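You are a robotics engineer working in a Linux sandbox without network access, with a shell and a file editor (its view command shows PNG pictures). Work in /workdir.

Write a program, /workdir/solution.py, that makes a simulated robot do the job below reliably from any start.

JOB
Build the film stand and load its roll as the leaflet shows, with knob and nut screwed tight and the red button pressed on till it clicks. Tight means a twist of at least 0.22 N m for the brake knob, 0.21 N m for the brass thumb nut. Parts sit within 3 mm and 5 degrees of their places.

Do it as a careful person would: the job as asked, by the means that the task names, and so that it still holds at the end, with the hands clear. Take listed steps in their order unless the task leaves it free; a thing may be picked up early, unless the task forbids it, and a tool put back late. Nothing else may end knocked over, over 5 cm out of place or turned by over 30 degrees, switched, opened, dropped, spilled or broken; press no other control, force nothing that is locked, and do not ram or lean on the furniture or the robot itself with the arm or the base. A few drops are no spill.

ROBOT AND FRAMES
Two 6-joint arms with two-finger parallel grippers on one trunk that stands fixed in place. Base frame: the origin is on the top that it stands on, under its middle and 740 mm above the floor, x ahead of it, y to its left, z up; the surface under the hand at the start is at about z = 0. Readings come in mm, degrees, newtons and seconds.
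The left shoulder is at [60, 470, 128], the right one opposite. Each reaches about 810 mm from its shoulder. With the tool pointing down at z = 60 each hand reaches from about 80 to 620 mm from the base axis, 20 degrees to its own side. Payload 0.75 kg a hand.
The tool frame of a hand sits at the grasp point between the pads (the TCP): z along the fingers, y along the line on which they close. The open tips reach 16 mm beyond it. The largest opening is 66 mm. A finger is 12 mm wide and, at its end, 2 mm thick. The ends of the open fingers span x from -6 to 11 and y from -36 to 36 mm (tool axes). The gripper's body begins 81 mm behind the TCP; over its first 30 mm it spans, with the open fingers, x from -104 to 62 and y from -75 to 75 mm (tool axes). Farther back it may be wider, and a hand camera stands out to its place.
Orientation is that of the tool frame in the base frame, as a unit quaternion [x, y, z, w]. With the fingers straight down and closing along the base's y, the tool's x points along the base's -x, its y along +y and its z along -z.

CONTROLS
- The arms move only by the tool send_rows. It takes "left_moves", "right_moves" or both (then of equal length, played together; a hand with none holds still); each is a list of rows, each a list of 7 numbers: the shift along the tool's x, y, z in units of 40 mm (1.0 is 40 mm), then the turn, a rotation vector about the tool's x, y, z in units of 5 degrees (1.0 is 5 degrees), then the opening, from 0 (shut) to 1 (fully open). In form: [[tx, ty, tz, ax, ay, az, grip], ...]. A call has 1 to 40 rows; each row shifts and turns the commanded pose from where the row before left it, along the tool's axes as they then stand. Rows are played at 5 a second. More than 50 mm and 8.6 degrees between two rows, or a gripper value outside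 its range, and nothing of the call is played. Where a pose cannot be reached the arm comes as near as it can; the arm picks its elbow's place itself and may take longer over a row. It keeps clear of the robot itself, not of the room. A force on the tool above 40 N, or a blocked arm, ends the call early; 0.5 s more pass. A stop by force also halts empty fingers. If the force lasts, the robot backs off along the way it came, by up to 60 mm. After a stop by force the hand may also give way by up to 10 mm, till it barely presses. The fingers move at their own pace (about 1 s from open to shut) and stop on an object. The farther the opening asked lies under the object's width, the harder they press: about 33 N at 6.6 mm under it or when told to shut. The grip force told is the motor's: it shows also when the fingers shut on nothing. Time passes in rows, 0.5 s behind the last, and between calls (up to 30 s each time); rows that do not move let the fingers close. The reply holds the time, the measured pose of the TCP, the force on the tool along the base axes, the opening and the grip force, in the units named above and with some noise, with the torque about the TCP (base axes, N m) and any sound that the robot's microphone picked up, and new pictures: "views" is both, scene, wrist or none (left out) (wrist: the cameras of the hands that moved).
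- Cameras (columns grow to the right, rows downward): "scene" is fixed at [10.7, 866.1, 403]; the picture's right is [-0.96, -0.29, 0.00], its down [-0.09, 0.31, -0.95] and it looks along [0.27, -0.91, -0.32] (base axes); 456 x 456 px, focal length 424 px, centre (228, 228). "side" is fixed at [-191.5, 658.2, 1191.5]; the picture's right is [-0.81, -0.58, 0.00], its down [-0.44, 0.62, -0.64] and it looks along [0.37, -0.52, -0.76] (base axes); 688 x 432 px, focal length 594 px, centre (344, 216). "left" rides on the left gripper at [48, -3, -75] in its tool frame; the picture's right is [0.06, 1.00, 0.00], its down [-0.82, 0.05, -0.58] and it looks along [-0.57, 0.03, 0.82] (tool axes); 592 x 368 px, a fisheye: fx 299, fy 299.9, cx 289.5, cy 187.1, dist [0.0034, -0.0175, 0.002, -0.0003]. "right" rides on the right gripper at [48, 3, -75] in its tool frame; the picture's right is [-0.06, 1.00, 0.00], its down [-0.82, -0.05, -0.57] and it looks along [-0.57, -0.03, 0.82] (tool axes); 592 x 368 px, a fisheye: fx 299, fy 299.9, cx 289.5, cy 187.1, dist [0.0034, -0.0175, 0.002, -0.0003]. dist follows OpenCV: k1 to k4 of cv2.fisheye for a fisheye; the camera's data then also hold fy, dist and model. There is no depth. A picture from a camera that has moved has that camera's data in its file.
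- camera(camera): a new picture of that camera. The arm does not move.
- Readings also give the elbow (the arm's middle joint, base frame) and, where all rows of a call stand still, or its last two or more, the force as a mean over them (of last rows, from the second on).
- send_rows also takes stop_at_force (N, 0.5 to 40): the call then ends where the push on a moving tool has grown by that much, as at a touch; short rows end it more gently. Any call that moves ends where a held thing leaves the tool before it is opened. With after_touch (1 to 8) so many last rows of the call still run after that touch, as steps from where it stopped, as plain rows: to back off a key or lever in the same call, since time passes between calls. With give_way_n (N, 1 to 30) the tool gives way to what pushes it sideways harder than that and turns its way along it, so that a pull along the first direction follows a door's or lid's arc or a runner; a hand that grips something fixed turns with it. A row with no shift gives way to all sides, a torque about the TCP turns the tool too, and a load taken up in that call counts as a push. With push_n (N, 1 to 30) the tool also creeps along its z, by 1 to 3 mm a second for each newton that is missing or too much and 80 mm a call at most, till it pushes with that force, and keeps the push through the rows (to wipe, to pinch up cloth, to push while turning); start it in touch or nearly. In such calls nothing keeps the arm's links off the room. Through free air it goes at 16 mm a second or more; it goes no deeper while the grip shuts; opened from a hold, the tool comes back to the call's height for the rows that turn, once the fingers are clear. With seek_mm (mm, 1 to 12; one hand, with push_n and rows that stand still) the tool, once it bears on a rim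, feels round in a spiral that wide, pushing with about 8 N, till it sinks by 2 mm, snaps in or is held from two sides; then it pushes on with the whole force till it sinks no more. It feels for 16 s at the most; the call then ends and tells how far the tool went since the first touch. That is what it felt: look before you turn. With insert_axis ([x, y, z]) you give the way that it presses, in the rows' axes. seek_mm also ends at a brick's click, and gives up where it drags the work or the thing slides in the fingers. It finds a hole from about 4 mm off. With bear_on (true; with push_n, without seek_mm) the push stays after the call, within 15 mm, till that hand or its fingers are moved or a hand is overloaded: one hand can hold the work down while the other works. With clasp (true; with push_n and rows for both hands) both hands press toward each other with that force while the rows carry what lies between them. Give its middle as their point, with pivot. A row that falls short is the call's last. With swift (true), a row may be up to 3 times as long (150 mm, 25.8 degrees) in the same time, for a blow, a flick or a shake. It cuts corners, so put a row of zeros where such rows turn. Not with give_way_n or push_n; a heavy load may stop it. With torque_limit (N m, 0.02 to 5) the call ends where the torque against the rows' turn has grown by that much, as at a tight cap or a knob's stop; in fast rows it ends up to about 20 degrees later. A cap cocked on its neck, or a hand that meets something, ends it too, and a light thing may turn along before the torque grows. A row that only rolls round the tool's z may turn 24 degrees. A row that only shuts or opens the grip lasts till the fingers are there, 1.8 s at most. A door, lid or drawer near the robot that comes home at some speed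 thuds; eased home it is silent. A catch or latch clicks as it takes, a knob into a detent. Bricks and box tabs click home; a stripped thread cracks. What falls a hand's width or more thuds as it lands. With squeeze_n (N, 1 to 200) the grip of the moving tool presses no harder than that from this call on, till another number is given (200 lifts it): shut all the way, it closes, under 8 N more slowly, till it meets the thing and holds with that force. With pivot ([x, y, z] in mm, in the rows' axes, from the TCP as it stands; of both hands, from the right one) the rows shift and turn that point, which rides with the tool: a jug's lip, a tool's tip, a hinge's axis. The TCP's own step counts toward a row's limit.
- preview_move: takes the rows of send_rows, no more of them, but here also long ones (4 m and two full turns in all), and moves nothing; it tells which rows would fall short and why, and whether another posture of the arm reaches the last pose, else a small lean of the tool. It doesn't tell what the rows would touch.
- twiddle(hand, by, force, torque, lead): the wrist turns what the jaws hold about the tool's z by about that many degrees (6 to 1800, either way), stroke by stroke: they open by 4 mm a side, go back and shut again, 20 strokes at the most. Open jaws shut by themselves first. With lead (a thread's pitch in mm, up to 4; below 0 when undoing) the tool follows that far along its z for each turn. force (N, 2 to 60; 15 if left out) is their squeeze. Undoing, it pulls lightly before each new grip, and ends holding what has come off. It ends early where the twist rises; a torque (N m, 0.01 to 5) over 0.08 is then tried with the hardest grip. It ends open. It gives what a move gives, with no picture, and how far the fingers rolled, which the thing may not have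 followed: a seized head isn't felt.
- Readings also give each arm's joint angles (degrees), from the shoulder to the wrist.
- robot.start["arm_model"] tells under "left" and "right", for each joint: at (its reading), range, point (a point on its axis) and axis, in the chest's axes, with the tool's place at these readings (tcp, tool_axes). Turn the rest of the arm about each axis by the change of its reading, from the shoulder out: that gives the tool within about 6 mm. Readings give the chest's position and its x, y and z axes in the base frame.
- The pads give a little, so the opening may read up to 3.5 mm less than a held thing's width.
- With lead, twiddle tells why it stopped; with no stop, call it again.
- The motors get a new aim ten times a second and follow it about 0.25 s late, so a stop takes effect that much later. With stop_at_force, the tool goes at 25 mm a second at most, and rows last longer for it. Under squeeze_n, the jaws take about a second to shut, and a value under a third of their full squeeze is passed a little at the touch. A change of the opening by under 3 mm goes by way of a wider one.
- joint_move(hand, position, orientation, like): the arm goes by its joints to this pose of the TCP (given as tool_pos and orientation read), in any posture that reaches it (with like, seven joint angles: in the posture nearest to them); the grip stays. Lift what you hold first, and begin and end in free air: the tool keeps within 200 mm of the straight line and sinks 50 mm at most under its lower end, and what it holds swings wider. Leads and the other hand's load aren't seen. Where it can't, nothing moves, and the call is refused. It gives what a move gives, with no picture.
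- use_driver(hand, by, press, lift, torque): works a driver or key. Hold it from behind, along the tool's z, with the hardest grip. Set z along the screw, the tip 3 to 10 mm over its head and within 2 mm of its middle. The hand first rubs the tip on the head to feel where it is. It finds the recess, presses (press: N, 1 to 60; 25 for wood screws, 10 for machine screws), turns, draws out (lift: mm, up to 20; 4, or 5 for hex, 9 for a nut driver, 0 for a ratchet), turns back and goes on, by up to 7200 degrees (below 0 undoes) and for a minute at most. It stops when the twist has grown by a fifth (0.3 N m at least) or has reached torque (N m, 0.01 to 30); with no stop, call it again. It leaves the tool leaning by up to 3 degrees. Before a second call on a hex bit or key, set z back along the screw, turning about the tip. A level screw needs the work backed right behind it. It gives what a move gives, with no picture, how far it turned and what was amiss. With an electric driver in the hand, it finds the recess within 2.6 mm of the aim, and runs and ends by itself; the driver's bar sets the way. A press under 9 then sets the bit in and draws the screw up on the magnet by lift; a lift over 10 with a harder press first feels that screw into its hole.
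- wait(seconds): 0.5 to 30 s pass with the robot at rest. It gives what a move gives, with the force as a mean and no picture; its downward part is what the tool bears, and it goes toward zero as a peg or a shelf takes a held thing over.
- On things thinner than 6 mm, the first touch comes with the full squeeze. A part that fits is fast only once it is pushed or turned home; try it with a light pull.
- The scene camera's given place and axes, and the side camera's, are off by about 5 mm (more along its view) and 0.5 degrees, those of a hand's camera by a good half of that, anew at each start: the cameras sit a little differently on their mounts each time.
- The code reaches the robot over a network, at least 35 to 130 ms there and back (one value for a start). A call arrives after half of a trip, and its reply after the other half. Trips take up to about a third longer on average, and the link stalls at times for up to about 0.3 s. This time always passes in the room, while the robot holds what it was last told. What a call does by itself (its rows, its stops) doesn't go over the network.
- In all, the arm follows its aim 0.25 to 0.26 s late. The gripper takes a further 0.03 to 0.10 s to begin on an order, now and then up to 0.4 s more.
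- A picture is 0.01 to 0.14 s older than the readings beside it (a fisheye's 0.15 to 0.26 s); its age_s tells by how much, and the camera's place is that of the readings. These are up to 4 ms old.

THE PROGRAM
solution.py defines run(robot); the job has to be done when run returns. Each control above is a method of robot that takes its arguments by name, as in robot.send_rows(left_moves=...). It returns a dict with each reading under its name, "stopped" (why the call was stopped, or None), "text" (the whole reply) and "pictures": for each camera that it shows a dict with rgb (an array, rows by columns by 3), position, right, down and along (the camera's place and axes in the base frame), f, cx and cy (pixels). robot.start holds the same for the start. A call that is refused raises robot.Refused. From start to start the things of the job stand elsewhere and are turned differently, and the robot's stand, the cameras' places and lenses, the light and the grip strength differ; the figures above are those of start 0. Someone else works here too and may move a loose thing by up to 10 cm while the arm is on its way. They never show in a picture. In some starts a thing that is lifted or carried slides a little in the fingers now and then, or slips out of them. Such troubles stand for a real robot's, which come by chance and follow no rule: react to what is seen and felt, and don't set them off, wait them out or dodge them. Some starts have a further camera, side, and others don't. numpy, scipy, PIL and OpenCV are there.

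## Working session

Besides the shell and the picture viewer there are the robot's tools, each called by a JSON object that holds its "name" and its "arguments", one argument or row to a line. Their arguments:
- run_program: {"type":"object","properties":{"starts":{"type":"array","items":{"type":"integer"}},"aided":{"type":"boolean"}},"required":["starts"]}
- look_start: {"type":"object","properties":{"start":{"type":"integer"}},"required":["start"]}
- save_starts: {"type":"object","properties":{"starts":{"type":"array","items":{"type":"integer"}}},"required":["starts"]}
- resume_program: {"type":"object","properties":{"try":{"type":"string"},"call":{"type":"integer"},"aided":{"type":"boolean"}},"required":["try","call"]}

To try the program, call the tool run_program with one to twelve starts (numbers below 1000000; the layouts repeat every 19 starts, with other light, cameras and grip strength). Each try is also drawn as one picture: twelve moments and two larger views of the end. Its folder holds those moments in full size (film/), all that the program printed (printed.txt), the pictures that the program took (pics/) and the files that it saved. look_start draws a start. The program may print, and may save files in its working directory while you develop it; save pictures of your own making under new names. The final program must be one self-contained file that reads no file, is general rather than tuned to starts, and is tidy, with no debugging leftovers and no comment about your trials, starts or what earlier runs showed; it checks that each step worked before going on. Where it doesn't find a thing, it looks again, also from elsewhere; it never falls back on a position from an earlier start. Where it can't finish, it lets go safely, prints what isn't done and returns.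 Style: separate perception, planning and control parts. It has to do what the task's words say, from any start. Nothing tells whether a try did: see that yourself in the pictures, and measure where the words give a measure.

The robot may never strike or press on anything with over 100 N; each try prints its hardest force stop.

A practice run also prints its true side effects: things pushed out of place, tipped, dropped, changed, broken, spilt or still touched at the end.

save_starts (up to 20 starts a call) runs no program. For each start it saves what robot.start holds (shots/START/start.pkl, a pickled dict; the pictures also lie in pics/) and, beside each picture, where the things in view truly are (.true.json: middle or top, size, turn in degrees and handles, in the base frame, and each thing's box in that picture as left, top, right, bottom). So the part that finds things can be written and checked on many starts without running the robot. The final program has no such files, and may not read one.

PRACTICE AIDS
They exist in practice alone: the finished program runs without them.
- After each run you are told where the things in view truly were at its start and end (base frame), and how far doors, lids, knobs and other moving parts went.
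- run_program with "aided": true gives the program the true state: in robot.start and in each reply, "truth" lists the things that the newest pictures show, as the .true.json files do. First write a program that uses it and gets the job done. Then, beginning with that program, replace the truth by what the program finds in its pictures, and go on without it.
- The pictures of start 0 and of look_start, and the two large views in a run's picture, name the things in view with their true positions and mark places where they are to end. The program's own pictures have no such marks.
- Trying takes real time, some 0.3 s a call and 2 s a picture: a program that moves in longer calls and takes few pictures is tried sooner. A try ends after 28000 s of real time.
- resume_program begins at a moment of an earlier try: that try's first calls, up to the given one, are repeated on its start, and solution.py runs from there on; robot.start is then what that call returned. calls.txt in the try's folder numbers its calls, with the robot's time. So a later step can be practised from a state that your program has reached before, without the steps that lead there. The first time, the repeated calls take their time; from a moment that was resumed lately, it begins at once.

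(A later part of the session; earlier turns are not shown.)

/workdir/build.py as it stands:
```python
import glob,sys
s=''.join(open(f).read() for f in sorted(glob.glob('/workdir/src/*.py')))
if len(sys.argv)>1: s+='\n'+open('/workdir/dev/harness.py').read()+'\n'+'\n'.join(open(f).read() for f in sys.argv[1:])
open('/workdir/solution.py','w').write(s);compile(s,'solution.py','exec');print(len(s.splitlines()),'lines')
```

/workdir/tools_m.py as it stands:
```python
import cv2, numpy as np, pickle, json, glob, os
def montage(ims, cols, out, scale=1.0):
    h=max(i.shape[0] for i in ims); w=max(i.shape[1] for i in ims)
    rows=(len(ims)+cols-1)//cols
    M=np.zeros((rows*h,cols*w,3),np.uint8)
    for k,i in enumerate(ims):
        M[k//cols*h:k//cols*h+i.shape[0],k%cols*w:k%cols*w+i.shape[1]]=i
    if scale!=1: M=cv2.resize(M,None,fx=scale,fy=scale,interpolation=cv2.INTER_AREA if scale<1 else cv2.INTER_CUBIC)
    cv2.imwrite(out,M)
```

```bash
cd /workdir && cat src/f_control.py
```

```text
# ======================================================================================
# Control
# ======================================================================================

class Link:
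    """The robot, its newest readings, and the sounds that it has heard."""

    def __init__(self, robot):
        self.robot, self.reading, self.sounds = robot, robot.start, []

    def call(self, name, **arguments):
        try:
            reply = getattr(self.robot, name)(**arguments)
        except self.robot.Refused as refusal:
            raise Trouble(f"{name} was refused: {refusal}") from refusal
        if "clock" in reply:
            self.reading = reply
        self.sounds += re.findall("click|snap|pop", str(reply.get("heard")))
        return reply

    @property
    def has_clicked(self):
        """Whether something has clicked home since the sounds were cleared, and has not popped off again."""
        return bool(self.sounds) and self.sounds[-1] != "pop"


def portions(start, end):
    """The steps from one pose to another, each short enough for a row."""
    span = difference(start, end)
    count = 1 + int(max(np.linalg.norm(span[:3]) / 48, np.linalg.norm(span[3:]) / 8.4))
    poses = [between(start, end, k / count) for k in range(count + 1)]
    return [difference(a, b) for a, b in zip(poses, poses[1:])]


class Hand:
    """Moves one hand to true poses, allowing for the sag and the friction of its joints."""
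    SAG = np.array([0, 0.14, 0.13, 0.9, 0.45, 4.0])
    FRICTION = np.array([0.12, 0.62, 0.52, 0.23, 0.24, 0.23])
    RUN_UP = np.array([0.5, 0.8, 1.0, 0.8, 0.8, 0.8])
    MOST_ROWS = 40

    def __init__(self, link, side, vision):
        self.link, self.side, self.vision, self.arm = link, side, vision, vision.arms[side]
        self.command, self.opening, self.load = None, FULL_OPENING, None
        self.lead, self.bias = np.zeros(6), np.zeros(6)

    @property
    def calibration(self):
        return self.vision.calibrations[self.side]

    @property
    def joints(self):
        return self.arm.joints_of(self.link.reading)

    @property
    def tool(self):
        return self.calibration.true_pose(self.joints)

    @property
    def width(self):
        return self.link.reading[f"{self.side}_width"]

    @property
    def held(self):
        """The pose of the part in the fingers."""
        return self.tool @ self.load.pose

    @property
    def has_lost_load(self):
        return self.width < 0.6 * self.load.width

    def shoot(self):
        self.link.call("wait", seconds=0.5)
        picture = self.link.call("camera", camera=self.side)["pictures"][self.side]
        return Shot(self.side, picture["rgb"], self.joints, self.width)

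    def _send(self, steps, **options):
        """Play steps of the tool. After a stop, or a move of the robot's own making, the command is not known."""
        rows = [[*(np.divide(six, [40, 40, 40, 5, 5, 5]).tolist()), self.opening / FULL_OPENING] for six in steps]
        command, self.command = self.command, None
        reply = self.link.call("send_rows", **{f"{self.side}_moves": rows}, **options)
        if self.load and self.has_lost_load:
            raise Trouble("it has slipped out of the fingers")
        if reply["stopped"] and not options:
            raise Trouble(reply["stopped"])
        if not options:
            self.command = command
        return reply

    def _aim(self, joints, push=0.0):
        """The command that brings the arm to the joint angles, pushing straight down with so many newtons."""
        aim = joints - self.SAG * self.arm.weight_torques(joints, push) + self.lead * self.FRICTION + self.bias
        return self.arm.forward(aim)

    def relax(self):
        """Command the present pose outright: the hand stops pushing, and the rows that follow start from a known command."""
        self.lead, self.bias = np.zeros(6), np.zeros(6)
        command = self._aim(self.joints)
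        self.link.call("joint_move", hand=self.side, position=command[:3, 3].tolist(), like=self.arm.as_read(self.joints),
                       orientation=Rotation.from_matrix(command[:3, :3]).as_quat().tolist())
        self.command = command

    def _follow(self, postures, push=0.0):
        """Pass through the postures, one to a row, each joint led in the way that it turns."""
        if self.command is None:
            self.relax()
        steps, last = [], self.joints
        for joints in [*postures, postures[-1]]:
            turning = abs(joints - last) > 0.06
            self.lead = np.where(turning, np.sign(joints - last), self.lead)
            last = np.where(turning, joints, last)
            before, self.command = self.command, self._aim(joints, push)
            steps += portions(before, self.command)
        for first in range(0, len(steps), self.MOST_ROWS):
            self._send(steps[first:first + self.MOST_ROWS])

    def _learn(self, before, wanted):
        """Take in by how much the joints that moved have missed their aim."""
        self.bias -= 0.6 * np.clip(self.joints - wanted, -0.8, 0.8) * (abs(wanted - before) > 0.5)

    def travel(self, route):
        """Go through free air by the joints, at an even pace."""
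        self.bias = np.zeros(6)
        corners = [self.joints, *route]
        fine = np.concatenate([np.linspace(a, b, 30) for a, b in zip(corners, corners[1:])])
        tools = [self.arm.forward(joints) for joints in fine]
        steps = np.array([difference(a, b) for a, b in zip(tools, tools[1:])]).reshape(-1, 2, 3)
        rows = np.r_[0, np.cumsum((np.linalg.norm(steps, axis=2) / [30, 6.2]).max(1) + 1e-6)]
        count = int(rows[-1]) + 1
        marks = np.r_[0.4, np.arange(1, count), count - 0.4, count] * rows[-1] / count
        self._follow(np.transpose([np.interp(marks, rows, column) for column in fine.T]))

    def joints_for(self, tool):
        joints = self.calibration.joints_for(tool)
        if joints is None:
            raise Trouble("the pose is out of reach")
        return joints

    def glide(self, target, pace=10.0, start=None, learn=False, push=0.0):
        """Go straight to a pose, at so many mm to a row. Only a move that touches nothing can teach about the joints."""
        start, before = self.tool if start is None else start, self.joints
        span = difference(start, target)
        count = 1 + int(max(np.linalg.norm(span[:3]) / pace, np.linalg.norm(span[3:]) / 5))
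        postures = [self.joints_for(between(start, target, (k + 1) / count)) for k in range(count)]
        self._follow(postures, push)
        if learn:
            self._learn(before, postures[-1])

    def settle(self, target, point, sideways, upright=np.inf, tries=4, hemmed_in=False):
        """Step down onto a pose, anew until a point of the tool is near enough to its place.

        Every joint takes a distinct step, in the way that it will go on turning, as only that lands alike each time.
        That swings the tool aside; where it is hemmed in, it goes straight up and down instead.
        """
        wanted = self.joints_for(target)
        downward = 2 * (self.joints_for(raised(target, -5)) - wanted)
        above = wanted - np.where(downward < 0, -1, 1) * np.maximum(abs(downward), 0 if hemmed_in else self.RUN_UP)
        for left in reversed(range(tries)):
            self._follow([above, above, above, wanted])
            miss = apply(self.tool, point) - apply(target, point)
            if not left or (np.hypot(*miss[:2]) < sideways and abs(miss[2]) < upright):
                return miss
            self._learn(above, wanted)

    def bear_down(self, force):
        """Push straight down on what the hand touches, with so many newtons less what the joints' friction takes."""
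        self.lead, self.bias = np.zeros(6), np.zeros(6)
        self._follow([self.joints], force)

    def set_opening(self, opening):
        self.opening = opening
        self._send(np.zeros((3, 6)))

    def seek(self, force, reach):
        """Feel downward for a hole, and push on into it."""
        down = self.tool[:3, :3].T @ -UP
        return self._send(np.zeros((2, 6)), push_n=force, seek_mm=reach, insert_axis=down.tolist())

    def roll(self, angle, pace, **options):
        """Turn the wrist about the tool's z, clockwise as seen from behind, by so many degrees to a row."""
        count = 1 + int(abs(angle) / pace)
        if self.command is not None:
            self.command = self.command @ pose(rotation=about_z(angle))
        return self._send([[0, 0, 0, 0, 0, angle / count]] * count + [[0] * 6] * 2, **options)

    def twist_on(self, angle):
        """Roll on a little, and give the torque that then stands against the roll, in N m."""
        return -np.dot(self.roll(angle, pace=3)[f"{self.side}_wrist_torque"], self.tool[:3, 2])
```

```bash
cd /workdir && cat src/g_job.py
```

```text
# ======================================================================================
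# The job
# ======================================================================================

class Handler:
    """Moves the hands about the bench: to look for parts, to take them and to set them down."""
    PARKING = (330, 450, 260)
    STAND_LOOKOUTS = (((330, 110, 270), -50, 0), ((250, 110, 280), -50, -10), ((400, 150, 250), -40, 10), ((300, 30, 280), -70, 0))
    LOOKOUTS = (((170, 190, 270), -10, -15), ((290, 230, 270), 0, -15), ((400, 230, 260), 0, -10), ((490, 250, 220), 10, 0))
    MOST_LOOKS = 14

    def __init__(self, robot):
        self.link, self.vision, self.scene = Link(robot), Vision(robot.start), None
        self.hands = {side: Hand(self.link, side, self.vision) for side in HANDS}
        self.parked = set()

    def planner(self, part=None, roominess=1.0):
        return Planner(self.scene, self.vision.calibrations, part, roominess)

    def _travel(self, hand, tool):
        end = hand.joints_for(tool)
        if self.scene is None:
            hand.travel([end])
        else:
            hand.travel(self.planner().route(hand.side, hand.joints, end, round(max(hand.width, hand.opening)), hand.load))

    def go(self, hand, tool):
        """Take the hand to a pose by a clear route, once the other hand is out of the way."""
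        for other in self.hands.values():
            if other is not hand:
                self.park(other)
        self.parked.discard(hand.side)
        self._travel(hand, tool)

    def park(self, hand):
        if hand.side not in self.parked:
            self._travel(hand, on_side(hand.side, self.PARKING))
            self.parked.add(hand.side)

    def look(self, hand):
        return self.vision.see(hand.shoot(), self.scene, hand.load)

    def look_round(self, spots, weights, part=None):
        """Views of the spots, each from where the weighty ones that have shown least so far show best."""
        while True:
            side, tool, shown = self.planner(part).lookout(self.vision.cameras, spots, weights)
            self.hands[side].opening = FULL_OPENING
            self.go(self.hands[side], tool)
            yield self.look(self.hands[side])
            weights = weights * (1 - 0.85 * shown)

    def _shot_of_stand(self, hand):
        for lookout in self.STAND_LOOKOUTS:
            self.go(hand, on_side(hand.side, *lookout))
            shot = hand.shoot()
            if self.vision.stand_in(shot) is not None:
                return shot
        raise Trouble("the stand is nowhere to be seen")

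    def survey(self):
        """Find the stand and the parts."""
        shots = []
        for side, hand in self.hands.items():
            self.vision.cameras[side].find_mount(self.link.robot.start["pictures"][side]["rgb"], FULL_OPENING)
            shots.append(self._shot_of_stand(hand))
            for lookout in self.LOOKOUTS:
                self.go(hand, on_side(side, *lookout))
                shots.append(hand.shoot())
        self.scene, views = self.vision.first_scene(shots)
        find_parts(PARTS, views, self.scene)
        spots = self.scene.work_area()
        shown = [self.vision.cameras[shot.side].would_show(self.vision.tool_in(shot), spots, self.scene.parts()) for shot in shots]
        self._search(PARTS, spots, np.prod(1 - 0.85 * np.array(shown), axis=0), self.scene.stand[:3, 3], reach=350)

    def _search(self, parts, spots, weights, centre, reach):
        """Look round till the parts are found, most of all within reach of the centre."""
        near = np.exp(-0.5 * (np.linalg.norm((spots - centre)[:, :2], axis=1) / reach) ** 2)
        views = self.look_round(spots, weights * (0.02 + near))
        for _ in range(self.MOST_LOOKS):
            if all(part in self.scene.loose for part in parts):
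                return
            find_parts(parts, [next(views)], self.scene)

    def search(self, part):
        spots = self.scene.work_area()
        self._search([part], spots, np.ones(len(spots)), self.scene.last_seen.get(part, self.scene.stand[:3, 3]), reach=80)
        if part not in self.scene.loose:
            self.scene.absences.clear()
            raise Trouble("it is nowhere to be seen")

    def close_in(self, part, plan):
        """Look at the part from where the plan goes in. Gives the plan fitted to it; None if it has to be made anew."""
        hand, expected = self.hands[plan.side], self.scene.loose[part]
        hand.opening = FULL_OPENING
        self.go(hand, hover_over(plan.tool))
        view = self.look(hand)
        sighting = sight_again(part, view, self.scene)
        if sighting.support < Sighting.CREDIBLE:
            self.scene.absences.append((part, part.middle(expected)))
            self.scene.failed_picks.append(plan.tool)
            self.scene.forget(part)
            find_parts([part], [view], self.scene)
            return None
        self.scene.loose[part] = sighting.pose
        tool = follow(part, plan.tool, expected, sighting.pose)
        change = max(np.linalg.norm(part.middle(sighting.pose) - part.middle(expected)), np.linalg.norm(difference(plan.tool, tool)[3:]))
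        planner = self.planner(part, 0.8 * plan.roominess)
        if change < 2.5 or (change < 10 and planner.pick_cost(plan.side, plan.load, tool) is not None):
            return replace(plan, tool=tool)
        self.scene.failed_picks.append(plan.tool)
        return None

    def grip(self, plan):
        """Go in from the hover and close on the part."""
        hand, part = self.hands[plan.side], plan.load.part
        hand.opening = self.planner(part, plan.roominess).pick_opening(plan.load)
        hand.glide(plan.tool @ pose(-UP * 30), learn=True)
        hand.glide(plan.tool @ pose(-UP * 12), pace=6, learn=True)
        hand.glide(plan.tool, pace=4)
        if distance(hand.tool, plan.tool) > 3:
            hand.settle(plan.tool, PAD_MIDDLE, sideways=3, upright=2, tries=3)
        if distance(hand.tool, plan.tool) > 5:
            raise Trouble("the fingers do not get round it")
        load = replace(plan.load, pose=invert(hand.tool) @ plan.tool @ plan.load.pose)
        load.pose[1, 3] -= part.middle(load.pose)[1]
        hand.set_opening(0)
        if not -4.5 < hand.width - load.width < (7 if part is KNOB else 2):
            raise Trouble("the fingers did not close on it")
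        hand.load = load
        self.scene.forget(part)
        return hand

    def inspect_load(self, hand):
        """See how the part sits in the fingers; tells whether it could be made out."""
        view = self.look(hand)
        load, support = fit_load(hand.load, view, hand.tool, self.scene.rods())
        if support > 0.58:
            hand.load = load
        return support > 0.58

    @staticmethod
    def release(hand):
        """Let go. The button is let go while the hand still bears on it, as easing off first can pull it up."""
        part, opening, hand.load = hand.load.part, hand.load.opening(Planner.RELEASE_PLAY), None
        if part is not BUTTON:
            hand.relax()
        hand.set_opening(opening)

    def set_down(self, hand, where):
        part = hand.load.part
        self.go(hand, raised(hand.load.tool_for(where), 35))
        self.inspect_load(hand)
        goal = follow(part, hand.tool, hand.held, where)
        hand.glide(raised(goal, 14), learn=True)
        hand.glide(goal, pace=3, push=3)
        self.release(hand)
        self.scene.loose[part] = where
        hand.glide(hover_over(goal))

    def back_off(self, hand):
        """Draw the hand up out of whatever it is in; a part that it holds comes off its rod."""
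        height = 45.0
        if hand.load and self.scene.ground(hand.held[:3, 3]) == PLATE_TOP:
            height = hand.load.part.place[2] + entry_height(hand.load.part) + Planner.OVER_ROD - hand.held[2, 3]
        elif not hand.load and hand.opening < hand.width + 3:
            hand.set_opening(min(FULL_OPENING, hand.width + 12))
        hand.relax()
        for rise in np.arange(height, 0, -10):
            if self.planner().posture(hand.side, raised(hand.tool, rise)) is not None:
                hand.glide(raised(hand.tool, rise))
                break


class Job(Handler):
    """Builds the stand, part by part."""
    MOST_STEPS, MOST_TROUBLES, MOST_STROKES = 40, 10, 12
    SIGHT_ERROR = 3.0
    FREE_TWIST, BEARING = 0.14, 12.0
    # By how much the mean of so many readings has to pass a part's mark, for the wrist's friction and their noise.
    TWIST_MARGINS = {1: 0.3, 2: 0.18, 5: 0.12}

    def __init__(self, robot):
        super().__init__(robot)
        self.checked, self.tight = set(), set()

    def build(self):
        self.survey()
        for k, part in enumerate(PARTS):
            if self.would_be_shut_in(part, PARTS[:k]):
                self.persist(part, self.move_aside, lambda part, before=PARTS[:k]: not self.would_be_shut_in(part, before))
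        for part in PARTS:
            self.persist(part, self.advance, self.is_done)

    def persist(self, part, take_step, is_reached):
        """Take steps with a part till the aim is reached, setting things right after each trouble."""
        troubles = 0
        for _ in range(self.MOST_STEPS):
            try:
                if any(hand.load for hand in self.hands.values()):
                    raise Trouble("a hand is not free")
                take_step(part)
            except Trouble as trouble:
                print(f"{part.name}: {trouble}")
                troubles += 1
                self.recover()
            if is_reached(part):
                return
            if troubles == self.MOST_TROUBLES:
                break
        raise Trouble(f"no way on was found with the {part.name}")

    def recover(self):
        """Get the hands free and empty."""
        for hand in self.hands.values():
            for _ in range(0 if hand.side in self.parked else 3):
                try:
                    self.free(hand)
                    break
                except Trouble as trouble:
                    print(f"{hand.side} hand: {trouble}")

    def free(self, hand):
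        if hand.load and hand.has_lost_load:
            part, held, hand.load = hand.load.part, hand.held, None
            self.scene.last_seen[part] = part.middle(held)
            if np.hypot(*(held - self.scene.place_of(part))[:2, 3]) < 20:
                self.scene.mounted[part] = self.scene.place_of(part)
        self.back_off(hand)
        if hand.load:
            self.set_down(hand, self.planner(hand.load.part).resting_place(hand.side, hand.load))

    def would_be_shut_in(self, part, before):
        """Whether the part lies so near the stand that it cannot be taken once the parts before it are on."""
        where = self.scene.loose.get(part)
        if where is None or distance(where, self.scene.stand) > 160:
            return False
        later = Planner(self.scene.with_mounted(before), self.vision.calibrations, part)
        return not later.can_take(where) and self.planner(part).can_take(where)

    def move_aside(self, part):
        if not (plan := self.planner(part).by_stopover(self.scene.loose[part])):
            raise Trouble("there is no way to move it aside")
        self.carry(part, plan)

    def is_done(self, part):
        if part not in self.checked or self.scene.height_on_rod(part) > 1:
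            return False
        return self.link.has_clicked if part is BUTTON else part in self.tight or not part.torque

    def advance(self, part):
        """Take the next step with the part, by where it is now."""
        if part in self.scene.loose:
            self.carry(part, self.plan_for(part))
        elif part not in self.scene.mounted:
            self.search(part)
        elif part not in self.checked:
            self.check(part)
        elif part.torque:
            self.screw(part)
        else:
            self.push_home(part)

    def plan_for(self, part):
        """The best plan for a loose part. Where there is none, it is looked at anew, and the hand makes do with less room."""
        for roominess in Planner.ROOMINESS:
            planner, where = self.planner(part, roominess), self.scene.loose[part]
            if plan := planner.direct(where) or planner.by_stopover(where):
                return replace(plan, roominess=roominess)
            self.scene.forget(part)
            spots = apply(where, part.skin)
            find_parts([part], list(itertools.islice(self.look_round(spots, np.ones(len(spots))), 2)), self.scene)
            if part not in self.scene.loose:
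                self.scene.absences.append((part, part.middle(where)))
                raise Trouble("it is not where it seemed to be")
        self.scene.absences.append((part, part.middle(self.scene.loose[part])))
        self.scene.forget(part)
        raise Trouble("there is no way to take it")

    def carry(self, part, plan):
        """Take a loose part to its rod, or to its stopover."""
        try:
            if fitted := self.close_in(part, plan):
                hand = self.grip(fitted)
                hand.glide(raised(hand.tool, 40))
                if plan.stopover is None:
                    self.mount(hand)
                else:
                    self.set_down(hand, plan.stopover)
        except Trouble:
            self.scene.failed_picks.append(plan.tool)
            raise

    def line_up(self, hand):
        """Hold the load over its rod. Gives the choice of its place, and the tool's pose that would put it there."""
        part = hand.load.part
        for _ in range(3):
            before = hand.load
            choice = self.planner(part).mount(hand.side, before) or self.planner(part, roominess=0.55).mount(hand.side, before)
            if not choice:
                raise Trouble("it cannot be put on as it is held")
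            self.go(hand, raised(before.tool_for(choice.where), entry_height(part) + Planner.OVER_ROD))
            if not self.inspect_load(hand):
                raise Trouble("it does not show in the fingers")
            if distance(before.pose, hand.load.pose) < 4 and angle_between(before.pose[:3, 2], hand.load.pose[:3, 2]) < 5:
                break
        return choice, follow(part, hand.tool, hand.held, choice.where)

    @staticmethod
    def enter(hand, goal):
        """Bring the load into its close fit, feeling for the hole if it lands on the rim; tells whether it went in."""
        part = hand.load.part
        over, gate = raised(goal, entry_height(part) + 7), raised(goal, fit_height(part))
        in_below = part.place[2] + fit_height(part) - 3.5
        hand.settle(over, hand.load.pose[:3, 3], sideways=0.7)
        if fit_height(part) < entry_height(part):
            hand.glide(raised(gate, 17), pace=6, start=over)
            hand.settle(raised(gate, 7), hand.load.pose[:3, 3], sideways=0.9, tries=3, hemmed_in=True)
        hand.glide(raised(gate, -12), pace=3, start=raised(gate, 7))
        if hand.held[2, 3] > in_below:
            hand.glide(raised(gate, 3))
            hand.seek(force=6, reach=5)
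        return hand.held[2, 3] < in_below

    def set_on(self, hand, goal, tolerance):
        """Set a fastener on the end of its rod; tells whether it is seen to have gone over that end, and to sit squarely."""
        part = hand.load.part
        over = raised(goal, entry_height(part) + 7)
        hand.settle(over, hand.load.pose[:3, 3], sideways=0.6, upright=3, tries=6)
        hand.glide(raised(goal, max(rest_height(part) - 4, 0)), pace=3, start=over)
        hand.bear_down(8)
        self.inspect_load(hand)
        x, y, z = (hand.held - self.scene.place_of(part))[:3, 3]
        on_rim = max(z - entry_height(part), -4) + 0.7 * np.hypot(x, y) > tolerance
        return not on_rim and angle_between(hand.held[:3, 2], UP) < 7

    def seat(self, hand, goal, drop):
        """Bring the load as far down its rod as the fingers can, let go and draw up. The button is pressed till it clicks."""
        part = hand.load.part
        if part is BUTTON:
            for force in range(14, 45, 6):
                if not self.link.has_clicked:
                    hand.bear_down(force)
        elif not part.torque:
            hand.glide(raised(goal, drop), pace=6)
            if not drop:
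                hand.glide(raised(goal, -1), push=6)
        self.scene.mounted[part] = raised(self.scene.place_of(part), rest_height(part))
        self.release(hand)
        hand.glide(raised(goal, entry_height(part) + Planner.OVER_ROD), pace=12)

    def mount(self, hand):
        self.link.sounds.clear()
        for attempt in range(4):
            choice, goal = self.line_up(hand)
            if self.set_on(hand, goal, 0.5 * attempt) if hand.load.part in FASTENERS else self.enter(hand, goal):
                return self.seat(hand, goal, choice.drop)
            self.back_off(hand)
        raise Trouble("it does not go onto its rod")

    def check(self, part):
        """See whether the part is on its rod, and how high: from where the hand is, then from elsewhere."""
        spots = apply(self.scene.mounted[part], part.skin * [1.3, 1.3, 1])
        here = (self.look(hand) for hand in self.hands.values() if hand.side not in self.parked)
        for view in itertools.islice(itertools.chain(here, self.look_round(spots, np.ones(len(spots)), part)), 4):
            if (off := find_on_rod(part, view, self.scene)) is not None:
                height, spin = off[2] if off[2] > self.SIGHT_ERROR else 0, off[5] if part is KNOB else 0
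                self.scene.mounted[part] = self.scene.place_of(part) @ pose(UP * height, about_z(spin))
                self.checked.add(part)
                return
        self.scene.forget(part)
        self.tight.discard(part)
        raise Trouble("it does not show on its rod")

    def push_home(self, part):
        """Take hold of a part that has not gone home on its rod, and push it down."""
        self.checked.discard(part)
        plan = self.planner(part).direct(self.scene.mounted[part])
        if not plan:
            raise Trouble("it has not gone home, and the fingers cannot get at it")
        drop = self.planner(part).mount(plan.side, plan.load).drop
        goal = raised(plan.tool, -self.scene.height_on_rod(part))
        self.hands[plan.side].opening = FULL_OPENING
        self.go(self.hands[plan.side], hover_over(plan.tool))
        self.look(self.hands[plan.side])
        self.seat(self.grip(plan), goal, drop)

    def take_hold(self, hand, part, axis):
        """Turn the open hand back by whole lobes of the knob, see where the part is, and grip it there. Gives its height."""
        hand.roll(-KNOB.period * ((hand.joints[5] + 160) // KNOB.period), pace=24)
        off = find_on_rod(part, self.look(hand), self.scene)
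        off = np.zeros(6) if off is None else off
        centre = apply(self.scene.place_of(part), (*off[:2], Planner.TURNING_HEIGHT))
        hand.settle(pose(centre, swing(hand.tool[:3, 2], axis) @ hand.tool[:3, :3]), (0, 0, 0), sideways=0.9, upright=2.5, tries=5)
        hand.set_opening(0)
        if hand.width < part.width - 4:
            raise Trouble("the fingers did not close on it")
        return off[2]

    def stroke(self, hand, part, pace):
        """Turn on as far as the wrist goes: at one go while the part runs free, else in small steps. Tells whether it is tight.

        The hand bears down all the while, which keeps the stand from turning along.
        """
        hand.bear_down(self.BEARING)
        twists = [0.0, hand.twist_on(5)]
        while hand.joints[5] < 152 and hand.width > part.width - 4 and len(twists) < 30:
            if max(twists[-3:]) < self.FREE_TWIST and hand.roll(153 - hand.joints[5], pace, torque_limit=self.FREE_TWIST)["stopped"]:
                hand.bear_down(self.BEARING)
            twists.append(hand.twist_on(5))
            if any(sum(twists[-count:]) / count > part.torque + margin for count, margin in self.TWIST_MARGINS.items()):
                return True
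        return False

    def screw(self, part):
        """Run a part down its thread stroke by stroke, till the twist is well over its mark."""
        side, tool = self.planner().turning(part)
        hand = self.hands[side]
        self.checked.discard(part)
        hand.opening = turning_opening(part)
        self.go(hand, raised(tool, 10))
        for _ in range(self.MOST_STROKES):
            height = self.take_hold(hand, part, tool[:3, 2])
            tight = self.stroke(hand, part, pace=16 if height > 2 else 9)
            hand.relax()
            hand.set_opening(turning_opening(part))
            hand.glide(raised(hand.tool, 10))
            if tight:
                return self.tight.add(part)
        raise Trouble("it does not get tight")

    def stand_clear(self):
        """Put down whatever is held, and take the hands away."""
        if any(hand.load for hand in self.hands.values()):
            self.recover()
        for hand in self.hands.values():
            try:
                if hand.load:
                    self.release(hand)
                self.park(hand)
            except Trouble as trouble:
                print(f"The {hand.side} hand could not be parked: {trouble}")


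def run(robot):
    job = Job(robot)
    try:
        job.build()
        print("The film stand is built and loaded.")
    except Trouble as trouble:
        print(f"Stopped: {trouble}. Not done:", ", ".join(part.name for part in PARTS if not job.is_done(part)))
    job.stand_clear()
```

```bash
cd /workdir && python3 build.py && cat dev/harness.py && ls runs | tail -12 && df -h /workdir | tail -1
```

```text
2254 lines
import pickle,io,time,traceback,os,zlib
np.set_printoptions(precision=1,suppress=True,linewidth=190)
TN={'film roll':'bundling film roll','red button':'film catch button'}
def tname(p): return TN.get(p.name,p.name)
LOG=open('trace.txt','w')
def say(*a): print(*a,file=LOG,flush=True)
class Spy:
    def __init__(s,robot): s._r=robot;s.start=robot.start;s.Refused=robot.Refused;s.n=0;s.truth={};s.f=open('log.pkl','wb');s.put('start',{},robot.start)
    def put(s,*e): pickle.dump(e,s.f);s.f.flush()
    def __getattr__(s,name):
        def f(**kw):
            r=getattr(s._r,name)(**kw);s.n+=1;s.put(name,kw,r)
            for t in r.get('truth') or []: s.truth[t['name']]=t
            if r.get('stopped') or r.get('heard'): say('   [%d %s stopped: %s heard: %s]'%(s.n,name,r['stopped'],r.get('heard')))
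            return r
        return f
class P_(pickle.Pickler):
    def persistent_id(s,o):
        if isinstance(o,Part): return ('part',o.name)
        if isinstance(o,Spy): return ('robot',)
        if isinstance(o,type) and globals().get(o.__name__) is o and o.__module__==Part.__module__: return ('cls',o.__name__)
    def reducer_override(s,o):
        if not isinstance(o,type) and type(o).__module__==Part.__module__ and not isinstance(o,(Part,Spy)) and hasattr(o,'__dict__'):
            import copyreg
            return (copyreg._reconstructor,(type(o),object,None),{k:v for k,v in o.__dict__.items() if k!='_free_round'})
        return NotImplemented
class U_(pickle.Unpickler):
    def persistent_load(s,k):
        return {'part':lambda:next(p for p in PARTS if p.name==k[1]),'robot':lambda:s.robot,'cls':lambda:globals()[k[1]]}[k[0]]()
def checkpoint(job,tag=''):
    n=job.link.robot.n;b=io.BytesIO();keep=[(c.lens,c.lens.sight) for c in job.vision.cameras.values()]
    for l,_ in keep: l.sight=None
    P_(b).dump(job);open('cp_%d.z'%n,'wb').write(zlib.compress(b.getvalue(),1))
    for l,v in keep: l.sight=v
    say('CP',n,tag,'t',job.link.reading['clock'],'cpu %.0f'%time.process_time(),time.strftime('%H:%M:%S'))
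def restore(spy,run,n):
    u=U_(io.BytesIO(zlib.decompress(open('/workdir/runs/%s/cp_%d.z'%(run,n),'rb').read())));u.robot=spy;job=u.load();spy.n=n
    if 'clock' in spy.start: job.link.reading=spy.start
    JOB[0]=job;return job
def truth_of(part):
    t=JOB[0].link.robot.truth.get(tname(part));return t and (t['centre'],t['tilt'],t['yaw'])
def note(r): return [l for l in r['text'].splitlines() if not l.startswith(('left','right','chest','clock'))]
JOB=[None]
def N(): return 'n%d'%JOB[0].link.robot.n
def trace(cls,name,show,before=None):
    raw=cls[name] if isinstance(cls,dict) else cls.__dict__[name];f=raw.__func__ if isinstance(raw,staticmethod) else raw
    def g(*a,**k):
        if before: before(*a,**k)
        r=f(*a,**k);t=show(r,*a,**k) if show else None
        if t is not None: say('  ',name,N(),t)
        return r
    if isinstance(cls,dict): cls[name]=g
    else: setattr(cls,name,staticmethod(g) if isinstance(raw,staticmethod) else g)
def off(hand): return hand.held[:3,3]-apply(JOB[0].scene.stand,hand.load.part.place)
def F(hand): return np.array(hand.link.reading[hand.side+'_wrist_force'])
def where_(p,sc): return '%s %s t%.0f'%(p.name,p.middle(sc.loose[p]),angle_between(sc.loose[p][:3,2],UP)) if p in sc.loose else p.name+' MISSING'
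def hold_(l): return 'b%.0f h%.0f'%(np.degrees(np.arctan2(l.pose[0,2],-l.pose[2,2])),apply(invert(l.pose),PAD_MIDDLE)[2])
trace(Job,'__init__',None,lambda s,r:JOB.__setitem__(0,s))
trace(Hand,'settle',lambda r,s,*a,**k:'miss %s'%r)
trace(Hand,'seek',lambda r,s,*a,**k:'%s %s'%(off(s),note(r)[:1]))
trace(Hand,'twist_on',lambda r,s,a:'%.2f q6 %.0f w %.1f at %s Fz %.0f'%(r,s.joints[5],s.width,s.tool[:3,3]-JOB[0].scene.stand[:3,3],F(s)[2]))
trace(Job,'enter',lambda r,h,g:'%s off %s fit %.1f F %s'%(r,off(h),fit_height(h.load.part),F(h)))
trace(Job,'set_on',lambda r,s,h,g,t:'%s off %s tilt %.1f F %s'%(r,off(h),angle_between(h.held[:3,2],UP),F(h)))
trace(Hand,'bear_down',lambda r,s,f:None if f==12 else '%d z %.1f F %s'%(f,s.tool[2,3],F(s)))
trace(Handler,'release',None,lambda h:say('   release',N(),off(h),F(h)))
trace(Handler,'grip',lambda r,s,p:'w %.1f/%.1f miss %s'%(r.width,p.load.width,r.tool[:3,3]-p.tool[:3,3]))
trace(Handler,'close_in',lambda r,s,p,plan:'%s %s true %s'%('ok' if r else 'REPLAN',where_(p,s.scene),truth_of(p)),lambda s,p,plan:say('   plan',plan.side,hold_(plan.load),'c%.1f'%plan.cost,'' if plan.stopover is None else 'STOP %s'%plan.stopover[:3,3]))
trace(globals(),'fit_load',lambda r,l,v,t,sc:'%.2f %s moved %s reg %s true %s'%(r[1],hold_(r[0]),difference(l.pose,r[0].pose),v.registered,truth_of(l.part)))
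trace(globals(),'find_on_rod',lambda r,p,v,sc:'%s reg %s true %s'%(None if r is None else r[[0,1,2,5]],v.registered,truth_of(p)))
trace(globals(),'find_pushed_stand',lambda r,v,sc,h:None if r is None else 'STAND MOVED %s'%difference(sc.board,r))
trace(Hand,'set_opening',lambda r,s,o:'w %.1f at %s'%(s.width,s.tool[:3,3]-JOB[0].scene.stand[:3,3]) if o==0 and s.tool[2,3]>150 else None)
trace(globals(),'find_parts',lambda r,ps,v,sc:'; '.join(where_(p,sc) for p in ps))
for step_ in ('advance','move_aside'): trace(Job,step_,None,lambda s,p,step_=step_:checkpoint(s,step_+' '+p.name))
trace(Job,'recover',None,lambda s:say('RECOVER',N(),traceback.format_exc().splitlines()[-1]))
real_run=run
def run(robot):
    spy=Spy(robot)
    try: experiment(spy) if 'experiment' in globals() else real_run(spy)
    except Exception: print(traceback.format_exc()[-1200:]);say(traceback.format_exc())
    import resource;say('END',N(),'cpu %.0f'%time.process_time(),'MB',resource.getrusage(0).ru_maxrss//1024,time.strftime('%H:%M:%S'))
021_start3
021_start4
021_start8
021_start9
022_start10
022_start11
022_start15
022_start16
022_start17
022_start18
022_start5
022_start9
/dev/vda        252G  5.1G   77G   7% /
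```

{"name": "run_program", "arguments": {
  "starts": [19,20,21,22,23,24,25,26]
}}

```text
start 19: the program ran to its end; ended at 999 s after 526 calls; force stops 0; side effects: none; picture: runs/023_start19/film.png
truly, at the start (base frame, mm): brake disc middle [259.0, 97.0, 16.0], turned -36.0 degrees; lower core plug middle [469.0, 238.0, 24.0], turned -46.0 degrees; bundling film roll middle [513.0, -300.0, 52.0], turned 158.0 degrees; upper core plug middle [418.0, -349.0, 20.0], turned 176.0 degrees; collar middle [303.0, -213.0, 20.0], turned -107.0 degrees; guide roller middle [321.0, 328.0, 56.0], turned 98.0 degrees; bridge bar middle [156.0, -21.0, 5.0], turned -59.0 degrees; brake knob middle [445.0, 342.0, 13.0], turned -145.0 degrees; brass thumb nut middle [499.0, -150.0, 20.0], turned -167.0 degrees; film catch button middle [510.0, 322.0, 21.0], turned 16.0 degrees; film stand base middle [403.0, 0.0, 82.0], turned -90.0 degrees; film stand board middle [383.0, 0.0, 13.0], turned -90.0 degrees; film stand leaflet middle [643.0, 0.0, 133.0], turned -90.0 degrees
truly, at the end (base frame, mm): brake disc middle [403.0, 40.0, 30.0], turned -59.0 degrees; lower core plug middle [403.0, 41.0, 45.0], turned -59.0 degrees; bundling film roll middle [403.0, 41.0, 82.0], turned 39.0 degrees; upper core plug middle [402.0, 40.0, 119.0], turned -45.0 degrees; collar middle [403.0, -40.0, 34.0], turned -119.0 degrees; guide roller middle [403.0, -39.0, 86.0], turned 98.0 degrees; bridge bar middle [403.0, -1.0, 137.0], turned -90.0 degrees; brake knob middle [403.0, 40.0, 153.0], turned 101.0 degrees; brass thumb nut middle [403.0, -40.0, 150.0], turned -163.0 degrees; film catch button middle [363.0, -75.0, 61.0], turned 137.0 degrees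; folded teal t-shirt middle [270.0, 770.0, 31.0], turned -89.0 degrees; folded teal t-shirt middle [273.0, 774.0, 10.0], turned -91.0 degrees
brake disc: the fingers did not close on it
The film stand is built and loaded.

start 20: the program ran to its end; ended at 941 s after 517 calls; force stops 0; side effects: none; picture: runs/023_start20/film.png
truly, at the start (base frame, mm): brake disc middle [275.0, 283.0, 15.0], turned -166.0 degrees; lower core plug middle [162.0, 137.0, 24.0], turned -20.0 degrees; bundling film roll middle [419.0, -307.0, 52.0], turned 92.0 degrees; upper core plug middle [96.0, -73.0, 13.0], turned -151.0 degrees; collar middle [346.0, -229.0, 20.0], turned 64.0 degrees; guide roller middle [375.0, 164.0, 56.0], turned -5.0 degrees; bridge bar middle [230.0, -216.0, 17.0], turned 148.0 degrees; brake knob middle [311.0, 148.0, 23.0], turned 49.0 degrees; brass thumb nut middle [91.0, -225.0, 8.0], turned -33.0 degrees; film catch button middle [414.0, 99.0, 21.0], turned 94.0 degrees; film stand base middle [303.0, -50.0, 82.0], turned -90.0 degrees; film stand board middle [283.0, -50.0, 13.0], turned -90.0 degrees; film stand leaflet middle [543.0, -50.0, 133.0], turned -90.0 degrees
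truly, at the end (base frame, mm): brake disc middle [303.0, -11.0, 30.0], turned 50.0 degrees; lower core plug middle [303.0, -10.0, 45.0], turned -5.0 degrees; bundling film roll middle [303.0, -10.0, 82.0], turned 102.0 degrees; upper core plug middle [303.0, -10.0, 119.0], turned 150.0 degrees; collar middle [302.0, -90.0, 34.0], turned 61.0 degrees; guide roller middle [302.0, -90.0, 86.0], turned -65.0 degrees; bridge bar middle [303.0, -49.0, 137.0], turned -91.0 degrees; brake knob middle [303.0, -10.0, 153.0], turned 71.0 degrees; brass thumb nut middle [303.0, -90.0, 150.0], turned -43.0 degrees; film catch button middle [263.0, -125.0, 61.0], turned 93.0 degrees
The film stand is built and loaded.

start 21: the program ran to its end; ended at 870 s after 502 calls; force stops 0; side effects: none; picture: runs/023_start21/film.png
truly, at the start (base frame, mm): brake disc middle [417.0, 296.0, 11.0], turned 84.0 degrees; lower core plug middle [266.0, 169.0, 24.0], turned -131.0 degrees; bundling film roll middle [193.0, -57.0, 52.0], turned -33.0 degrees; upper core plug middle [228.0, -405.0, 20.0], turned 86.0 degrees; collar middle [255.0, -154.0, 20.0], turned 68.0 degrees; guide roller middle [386.0, -212.0, 56.0], turned -166.0 degrees; bridge bar middle [317.0, -353.0, 17.0], turned 81.0 degrees; brake knob middle [246.0, 86.0, 23.0], turned -109.0 degrees; brass thumb nut middle [139.0, 63.0, 8.0], turned 116.0 degrees; film catch button middle [224.0, 296.0, 9.0], turned -177.0 degrees; film stand base middle [353.0, -50.0, 82.0], turned -90.0 degrees; film stand board middle [333.0, -50.0, 13.0], turned -90.0 degrees; film stand leaflet middle [593.0, -50.0, 133.0], turned -90.0 degrees
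truly, at the end (base frame, mm): brake disc middle [352.0, -11.0, 30.0], turned -55.0 degrees; lower core plug middle [352.0, -10.0, 45.0], turned -133.0 degrees; bundling film roll middle [351.0, -11.0, 82.0], turned -63.0 degrees; upper core plug middle [352.0, -10.0, 119.0], turned -179.0 degrees; collar middle [353.0, -90.0, 34.0], turned 102.0 degrees; guide roller middle [353.0, -90.0, 86.0], turned -156.0 degrees; bridge bar middle [352.0, -51.0, 137.0], turned 90.0 degrees; brake knob middle [352.0, -10.0, 153.0], turned 127.0 degrees; brass thumb nut middle [352.0, -90.0, 150.0], turned 89.0 degrees; film catch button middle [312.0, -125.0, 61.0], turned 63.0 degrees; folded teal t-shirt middle [220.0, 720.0, 31.0], turned -89.0 degrees; folded teal t-shirt middle [223.0, 724.0, 10.0], turned -91.0 degrees
The film stand is built and loaded.

start 22: the program ran to its end; ended at 940 s after 529 calls; force stops 0; side effects: none; picture: runs/023_start22/film.png
truly, at the start (base frame, mm): brake disc middle [238.0, 55.0, 16.0], turned 147.0 degrees; lower core plug middle [496.0, 287.0, 20.0], turned 2.0 degrees; bundling film roll middle [263.0, -308.0, 52.0], turned -74.0 degrees; upper core plug middle [366.0, -172.0, 25.0], turned 99.0 degrees; collar middle [136.0, -102.0, 8.0], turned 2.0 degrees; guide roller middle [370.0, 210.0, 56.0], turned 121.0 degrees; bridge bar middle [144.0, -40.0, 12.0], turned 18.0 degrees; brake knob middle [219.0, 264.0, 23.0], turned -71.0 degrees; brass thumb nut middle [362.0, 137.0, 20.0], turned -173.0 degrees; film catch button middle [443.0, 55.0, 21.0], turned 36.0 degrees; film stand base middle [353.0, 0.0, 82.0], turned -90.0 degrees; film stand board middle [333.0, 0.0, 13.0], turned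 -90.0 degrees; film stand leaflet middle [593.0, 0.0, 133.0], turned -90.0 degrees
truly, at the end (base frame, mm): brake disc middle [353.0, 39.0, 30.0], turned -180.0 degrees; lower core plug middle [352.0, 40.0, 45.0], turned -46.0 degrees; bundling film roll middle [352.0, 39.0, 82.0], turned -90.0 degrees; upper core plug middle [352.0, 39.0, 119.0], turned 159.0 degrees; collar middle [352.0, -40.0, 34.0], turned -16.0 degrees; guide roller middle [353.0, -40.0, 86.0], turned 121.0 degrees; bridge bar middle [353.0, -1.0, 137.0], turned 89.0 degrees; brake knob middle [353.0, 40.0, 153.0], turned -65.0 degrees; brass thumb nut middle [352.0, -40.0, 150.0], turned -179.0 degrees; film catch button middle [312.0, -75.0, 61.0], turned -9.0 degrees
The film stand is built and loaded.

start 23: the program ran to its end; ended at 984 s after 558 calls; force stops 0; side effects: none; picture: runs/023_start23/film.png
truly, at the start (base frame, mm): brake disc middle [242.0, 119.0, 16.0], turned 18.0 degrees; lower core plug middle [540.0, 279.0, 21.0], turned 69.0 degrees; bundling film roll middle [519.0, -280.0, 52.0], turned -31.0 degrees; upper core plug middle [453.0, -164.0, 25.0], turned 82.0 degrees; collar middle [262.0, -277.0, 20.0], turned 142.0 degrees; guide roller middle [414.0, 130.0, 56.0], turned 124.0 degrees; bridge bar middle [417.0, 272.0, 17.0], turned -134.0 degrees; brake knob middle [358.0, 141.0, 23.0], turned -11.0 degrees; brass thumb nut middle [311.0, -241.0, 20.0], turned 171.0 degrees; film catch button middle [197.0, 34.0, 9.0], turned 91.0 degrees; film stand base middle [403.0, 0.0, 82.0], turned -90.0 degrees; film stand board middle [383.0, 0.0, 13.0], turned -90.0 degrees; film stand leaflet middle [643.0, 0.0, 133.0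], turned -90.0 degrees
truly, at the end (base frame, mm): brake disc middle [403.0, 40.0, 30.0], turned 49.0 degrees; lower core plug middle [403.0, 40.0, 45.0], turned 54.0 degrees; bundling film roll middle [403.0, 41.0, 82.0], turned -17.0 degrees; upper core plug middle [402.0, 40.0, 119.0], turned 58.0 degrees; collar middle [403.0, -40.0, 34.0], turned 102.0 degrees; guide roller middle [403.0, -39.0, 86.0], turned 154.0 degrees; bridge bar middle [402.0, 0.0, 137.0], turned 90.0 degrees; brake knob middle [403.0, 41.0, 153.0], turned -161.0 degrees; brass thumb nut middle [403.0, -39.0, 150.0], turned -134.0 degrees; film catch button middle [363.0, -74.0, 61.0], turned 60.0 degrees
The film stand is built and loaded.

start 24: the program ran to its end; ended at 47 s after 35 calls; force stops 0; side effects: none; picture: runs/023_start24/film.png
truly, at the start (base frame, mm): brake disc middle [353.0, 235.0, 16.0], turned 178.0 degrees; lower core plug middle [230.0, 267.0, 24.0], turned -29.0 degrees; bundling film roll middle [216.0, -283.0, 52.0], turned 156.0 degrees; upper core plug middle [510.0, -261.0, 13.0], turned -139.0 degrees; collar middle [325.0, -326.0, 20.0], turned -118.0 degrees; guide roller middle [410.0, 356.0, 44.0], turned 24.0 degrees; bridge bar middle [204.0, 83.0, 17.0], turned -23.0 degrees; brake knob middle [387.0, 137.0, 23.0], turned -72.0 degrees; brass thumb nut middle [243.0, -212.0, 20.0], turned 165.0 degrees; film catch button middle [209.0, -60.0, 21.0], turned -167.0 degrees; film stand base middle [353.0, 0.0, 82.0], turned -90.0 degrees; film stand board middle [333.0, 0.0, 13.0], turned -90.0 degrees; film stand leaflet middle [598.0, 17.0, 133.0], turned -89.0 degrees
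truly, at the end (base frame, mm): brake disc middle [353.0, 235.0, 16.0], turned 178.0 degrees; lower core plug middle [230.0, 267.0, 24.0], turned -29.0 degrees; bundling film roll middle [216.0, -283.0, 52.0], turned 156.0 degrees; upper core plug middle [510.0, -261.0, 13.0], turned -139.0 degrees; collar middle [325.0, -326.0, 20.0], turned -118.0 degrees; guide roller middle [410.0, 356.0, 44.0], turned 24.0 degrees; bridge bar middle [204.0, 83.0, 17.0], turned -23.0 degrees; brake knob middle [387.0, 137.0, 23.0], turned -72.0 degrees; brass thumb nut middle [243.0, -212.0, 20.0], turned 165.0 degrees; film catch button middle [209.0, -60.0, 21.0], turned -167.0 degrees
Stopped: the right camera does not make out the stand. Not done: brake disc, collar, lower core plug, film roll, upper core plug, guide roller, bridge bar, brake knob, brass thumb nut, red button

start 25: the program ran to its end; ended at 909 s after 515 calls; force stops 0; side effects: none; picture: runs/023_start25/film.png
truly, at the start (base frame, mm): brake disc middle [240.0, 273.0, 16.0], turned 66.0 degrees; lower core plug middle [430.0, 281.0, 24.0], turned -63.0 degrees; bundling film roll middle [143.0, -93.0, 52.0], turned -7.0 degrees; upper core plug middle [111.0, -327.0, 13.0], turned 154.0 degrees; collar middle [120.0, -219.0, 8.0], turned -151.0 degrees; guide roller middle [150.0, 276.0, 56.0], turned -14.0 degrees; bridge bar middle [126.0, 69.0, 16.0], turned -151.0 degrees; brake knob middle [301.0, 352.0, 11.0], turned -86.0 degrees; brass thumb nut middle [405.0, -96.0, 20.0], turned 155.0 degrees; film catch button middle [166.0, 209.0, 21.0], turned 76.0 degrees; film stand base middle [303.0, 0.0, 82.0], turned -90.0 degrees; film stand board middle [283.0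, 0.0, 13.0], turned -90.0 degrees; film stand leaflet middle [551.0, -14.0, 133.0], turned -90.0 degrees
truly, at the end (base frame, mm): brake disc middle [303.0, 40.0, 30.0], turned 37.0 degrees; lower core plug middle [303.0, 40.0, 45.0], turned -106.0 degrees; bundling film roll middle [303.0, 39.0, 82.0], turned 2.0 degrees; upper core plug middle [303.0, 40.0, 119.0], turned -88.0 degrees; collar middle [303.0, -39.0, 34.0], turned -74.0 degrees; guide roller middle [303.0, -39.0, 86.0], turned 2.0 degrees; bridge bar middle [302.0, 1.0, 137.0], turned -90.0 degrees; brake knob middle [303.0, 40.0, 153.0], turned -147.0 degrees; brass thumb nut middle [303.0, -40.0, 150.0], turned 153.0 degrees; film catch button middle [263.0, -75.0, 61.0], turned 80.0 degrees; folded teal t-shirt middle [170.0, 770.0, 31.0], turned -89.0 degrees; folded teal t-shirt middle [173.0, 774.0, 10.0], turned -91.0 degrees
The film stand is built and loaded.

start 26: the program ran to its end; ended at 945 s after 524 calls; force stops 1, the hardest at 50 N; side effects: none; picture: runs/023_start26/film.png
truly, at the start (base frame, mm): brake disc middle [261.0, -147.0, 16.0], turned -109.0 degrees; lower core plug middle [543.0, 316.0, 21.0], turned -58.0 degrees; bundling film roll middle [452.0, -153.0, 52.0], turned 85.0 degrees; upper core plug middle [264.0, -30.0, 25.0], turned 52.0 degrees; collar middle [236.0, -231.0, 20.0], turned -141.0 degrees; guide roller middle [315.0, 119.0, 56.0], turned -99.0 degrees; bridge bar middle [459.0, -289.0, 17.0], turned 137.0 degrees; brake knob middle [399.0, 343.0, 13.0], turned 138.0 degrees; brass thumb nut middle [265.0, -362.0, 8.0], turned -45.0 degrees; film catch button middle [271.0, 108.0, 21.0], turned -13.0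 degrees; folded teal t-shirt middle [270.0, 770.0, 31.0], turned -89.0 degrees; folded teal t-shirt middle [273.0, 774.0, 10.0], turned -91.0 degrees
truly, at the end (base frame, mm): brake disc middle [402.0, 40.0, 30.0], turned -109.0 degrees; lower core plug middle [402.0, 40.0, 45.0], turned -108.0 degrees; bundling film roll middle [402.0, 41.0, 82.0], turned 26.0 degrees; upper core plug middle [403.0, 40.0, 119.0], turned 81.0 degrees; collar middle [403.0, -40.0, 34.0], turned -117.0 degrees; guide roller middle [402.0, -40.0, 86.0], turned -113.0 degrees; bridge bar middle [402.0, 1.0, 137.0], turned -90.0 degrees; brake knob middle [402.0, 40.0, 153.0], turned -74.0 degrees; brass thumb nut middle [402.0, -40.0, 150.0], turned -98.0 degrees; film catch button middle [362.0, -75.0, 61.0], turned -27.0 degrees; folded teal t-shirt middle [270.0, 770.0, 31.0], turned -89.0 degrees; folded teal t-shirt middle [273.0, 774.0, 10.0], turned -91.0 degrees
lower core plug: stopped in row 9 (left hand): the force on the tool passed its limit at 50 N (the readings are from after the stop); the commanded pose is now the measured one
The film stand is built and loaded.
```

```bash
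cd /workdir && ls runs/023_start24 runs/023_start24/pics && cat runs/023_start24/calls.txt | cut -c1-200 | head -50 && cat dev/off.py
```

```text
runs/023_start24:
calls.txt
film
film.png
pics
printed.txt
solution.py

runs/023_start24/pics:
000_left.json
000_left.png
000_right.json
000_right.png
000_scene.json
000_scene.png
000_side.json
000_side.png
007_left.json
007_left.png
010_left.json
010_left.png
014_left.json
014_left.png
017_left.json
017_left.png
021_left.json
021_left.png
026_right.json
026_right.png
029_right.json
029_right.png
033_right.json
033_right.png
036_right.json
036_right.png
040_right.json
040_right.png
1 0.9 s joint_move
2 3.9 s send_rows
3 4.6 s joint_move
4 7.6 s send_rows
5 8.6 s wait
6 8.7 s camera
7 11.3 s send_rows
8 12.4 s wait
9 12.4 s camera
10 14.6 s send_rows
11 15.6 s wait
12 15.7 s camera
13 17.7 s send_rows
14 18.7 s wait
15 18.8 s camera
16 20.7 s send_rows
17 21.8 s wait
18 21.8 s camera
19 24.9 s send_rows
20 28.6 s send_rows
21 29.7 s wait
22 29.7 s camera
23 32.4 s send_rows
24 33.4 s wait
25 33.5 s camera
26 35.7 s send_rows
27 36.7 s wait
28 36.8 s camera
29 38.7 s send_rows
30 39.8 s wait
31 39.8 s camera
32 41.8 s send_rows
33 42.8 s wait
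34 42.9 s camera
35 46.7 s send_rows
import sys,pickle,json,glob,time,os,io,zlib; sys.path[:0]=['.']
from tools_m import montage
for _f in sorted(glob.glob('/workdir/src/*.py')): exec(compile(open(_f).read(),_f,'exec'))
np.set_printoptions(precision=2,suppress=True,linewidth=170)
def log_of(run):
    f=open(f'runs/{run}/log.pkl','rb');out=[]
    while True:
        try: out.append(pickle.load(f))
        except EOFError: return out
class U_(pickle.Unpickler):
    def persistent_load(s,k):
        return {'part':lambda:next(p for p in PARTS if p.name==k[1]),'robot':lambda:None,'cls':lambda:globals()[k[1]]}[k[0]]()
def cp(run,n): return U_(io.BytesIO(zlib.decompress(open('runs/%s/cp_%d.z'%(run,n),'rb').read()))).load()
def draw(view,bodies,centre=None,size=70,zoom=5,gamma=1):
    im=view.rgb[...,::-1].copy()
    if gamma!=1: im=(255*(im/255.)**gamma).astype(np.uint8)
    u0=np.zeros(2)
    if centre is not None:
        u0=view.pixels(np.array(centre,float)).round()-size//2;M=np.float32([[zoom,0,-zoom*u0[0]+(zoom-1)/2],[0,zoom,-zoom*u0[1]+(zoom-1)/2]])
        im=cv2.warpAffine(im,M,(size*zoom,size*zoom),flags=cv2.INTER_CUBIC)
    else: zoom=1
    for b in bodies:
        e=b.outline(view.eye);e=e[view.shows(view.pixels(e.points))]
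        for q,s in zip(view.pixels(e.points),e.silhouette): cv2.circle(im,tuple(np.clip((q-u0)*zoom+(zoom-1)/2,-9,9999).round().astype(int).tolist()),1 if zoom>1 else 0,(0,255,255) if s else (255,0,255),-1)
    return cv2.rotate(im,cv2.ROTATE_180)
def shot_at(job,log,n):
    name,kw,r=log[n];assert name=='camera',name;side=kw['camera'];read=r if 'clock' in r else log[n-1][2]
    return Shot(side,r['pictures'][side]['rgb'],job.vision.arms[side].joints_of(read),read[side+'_width'])
```

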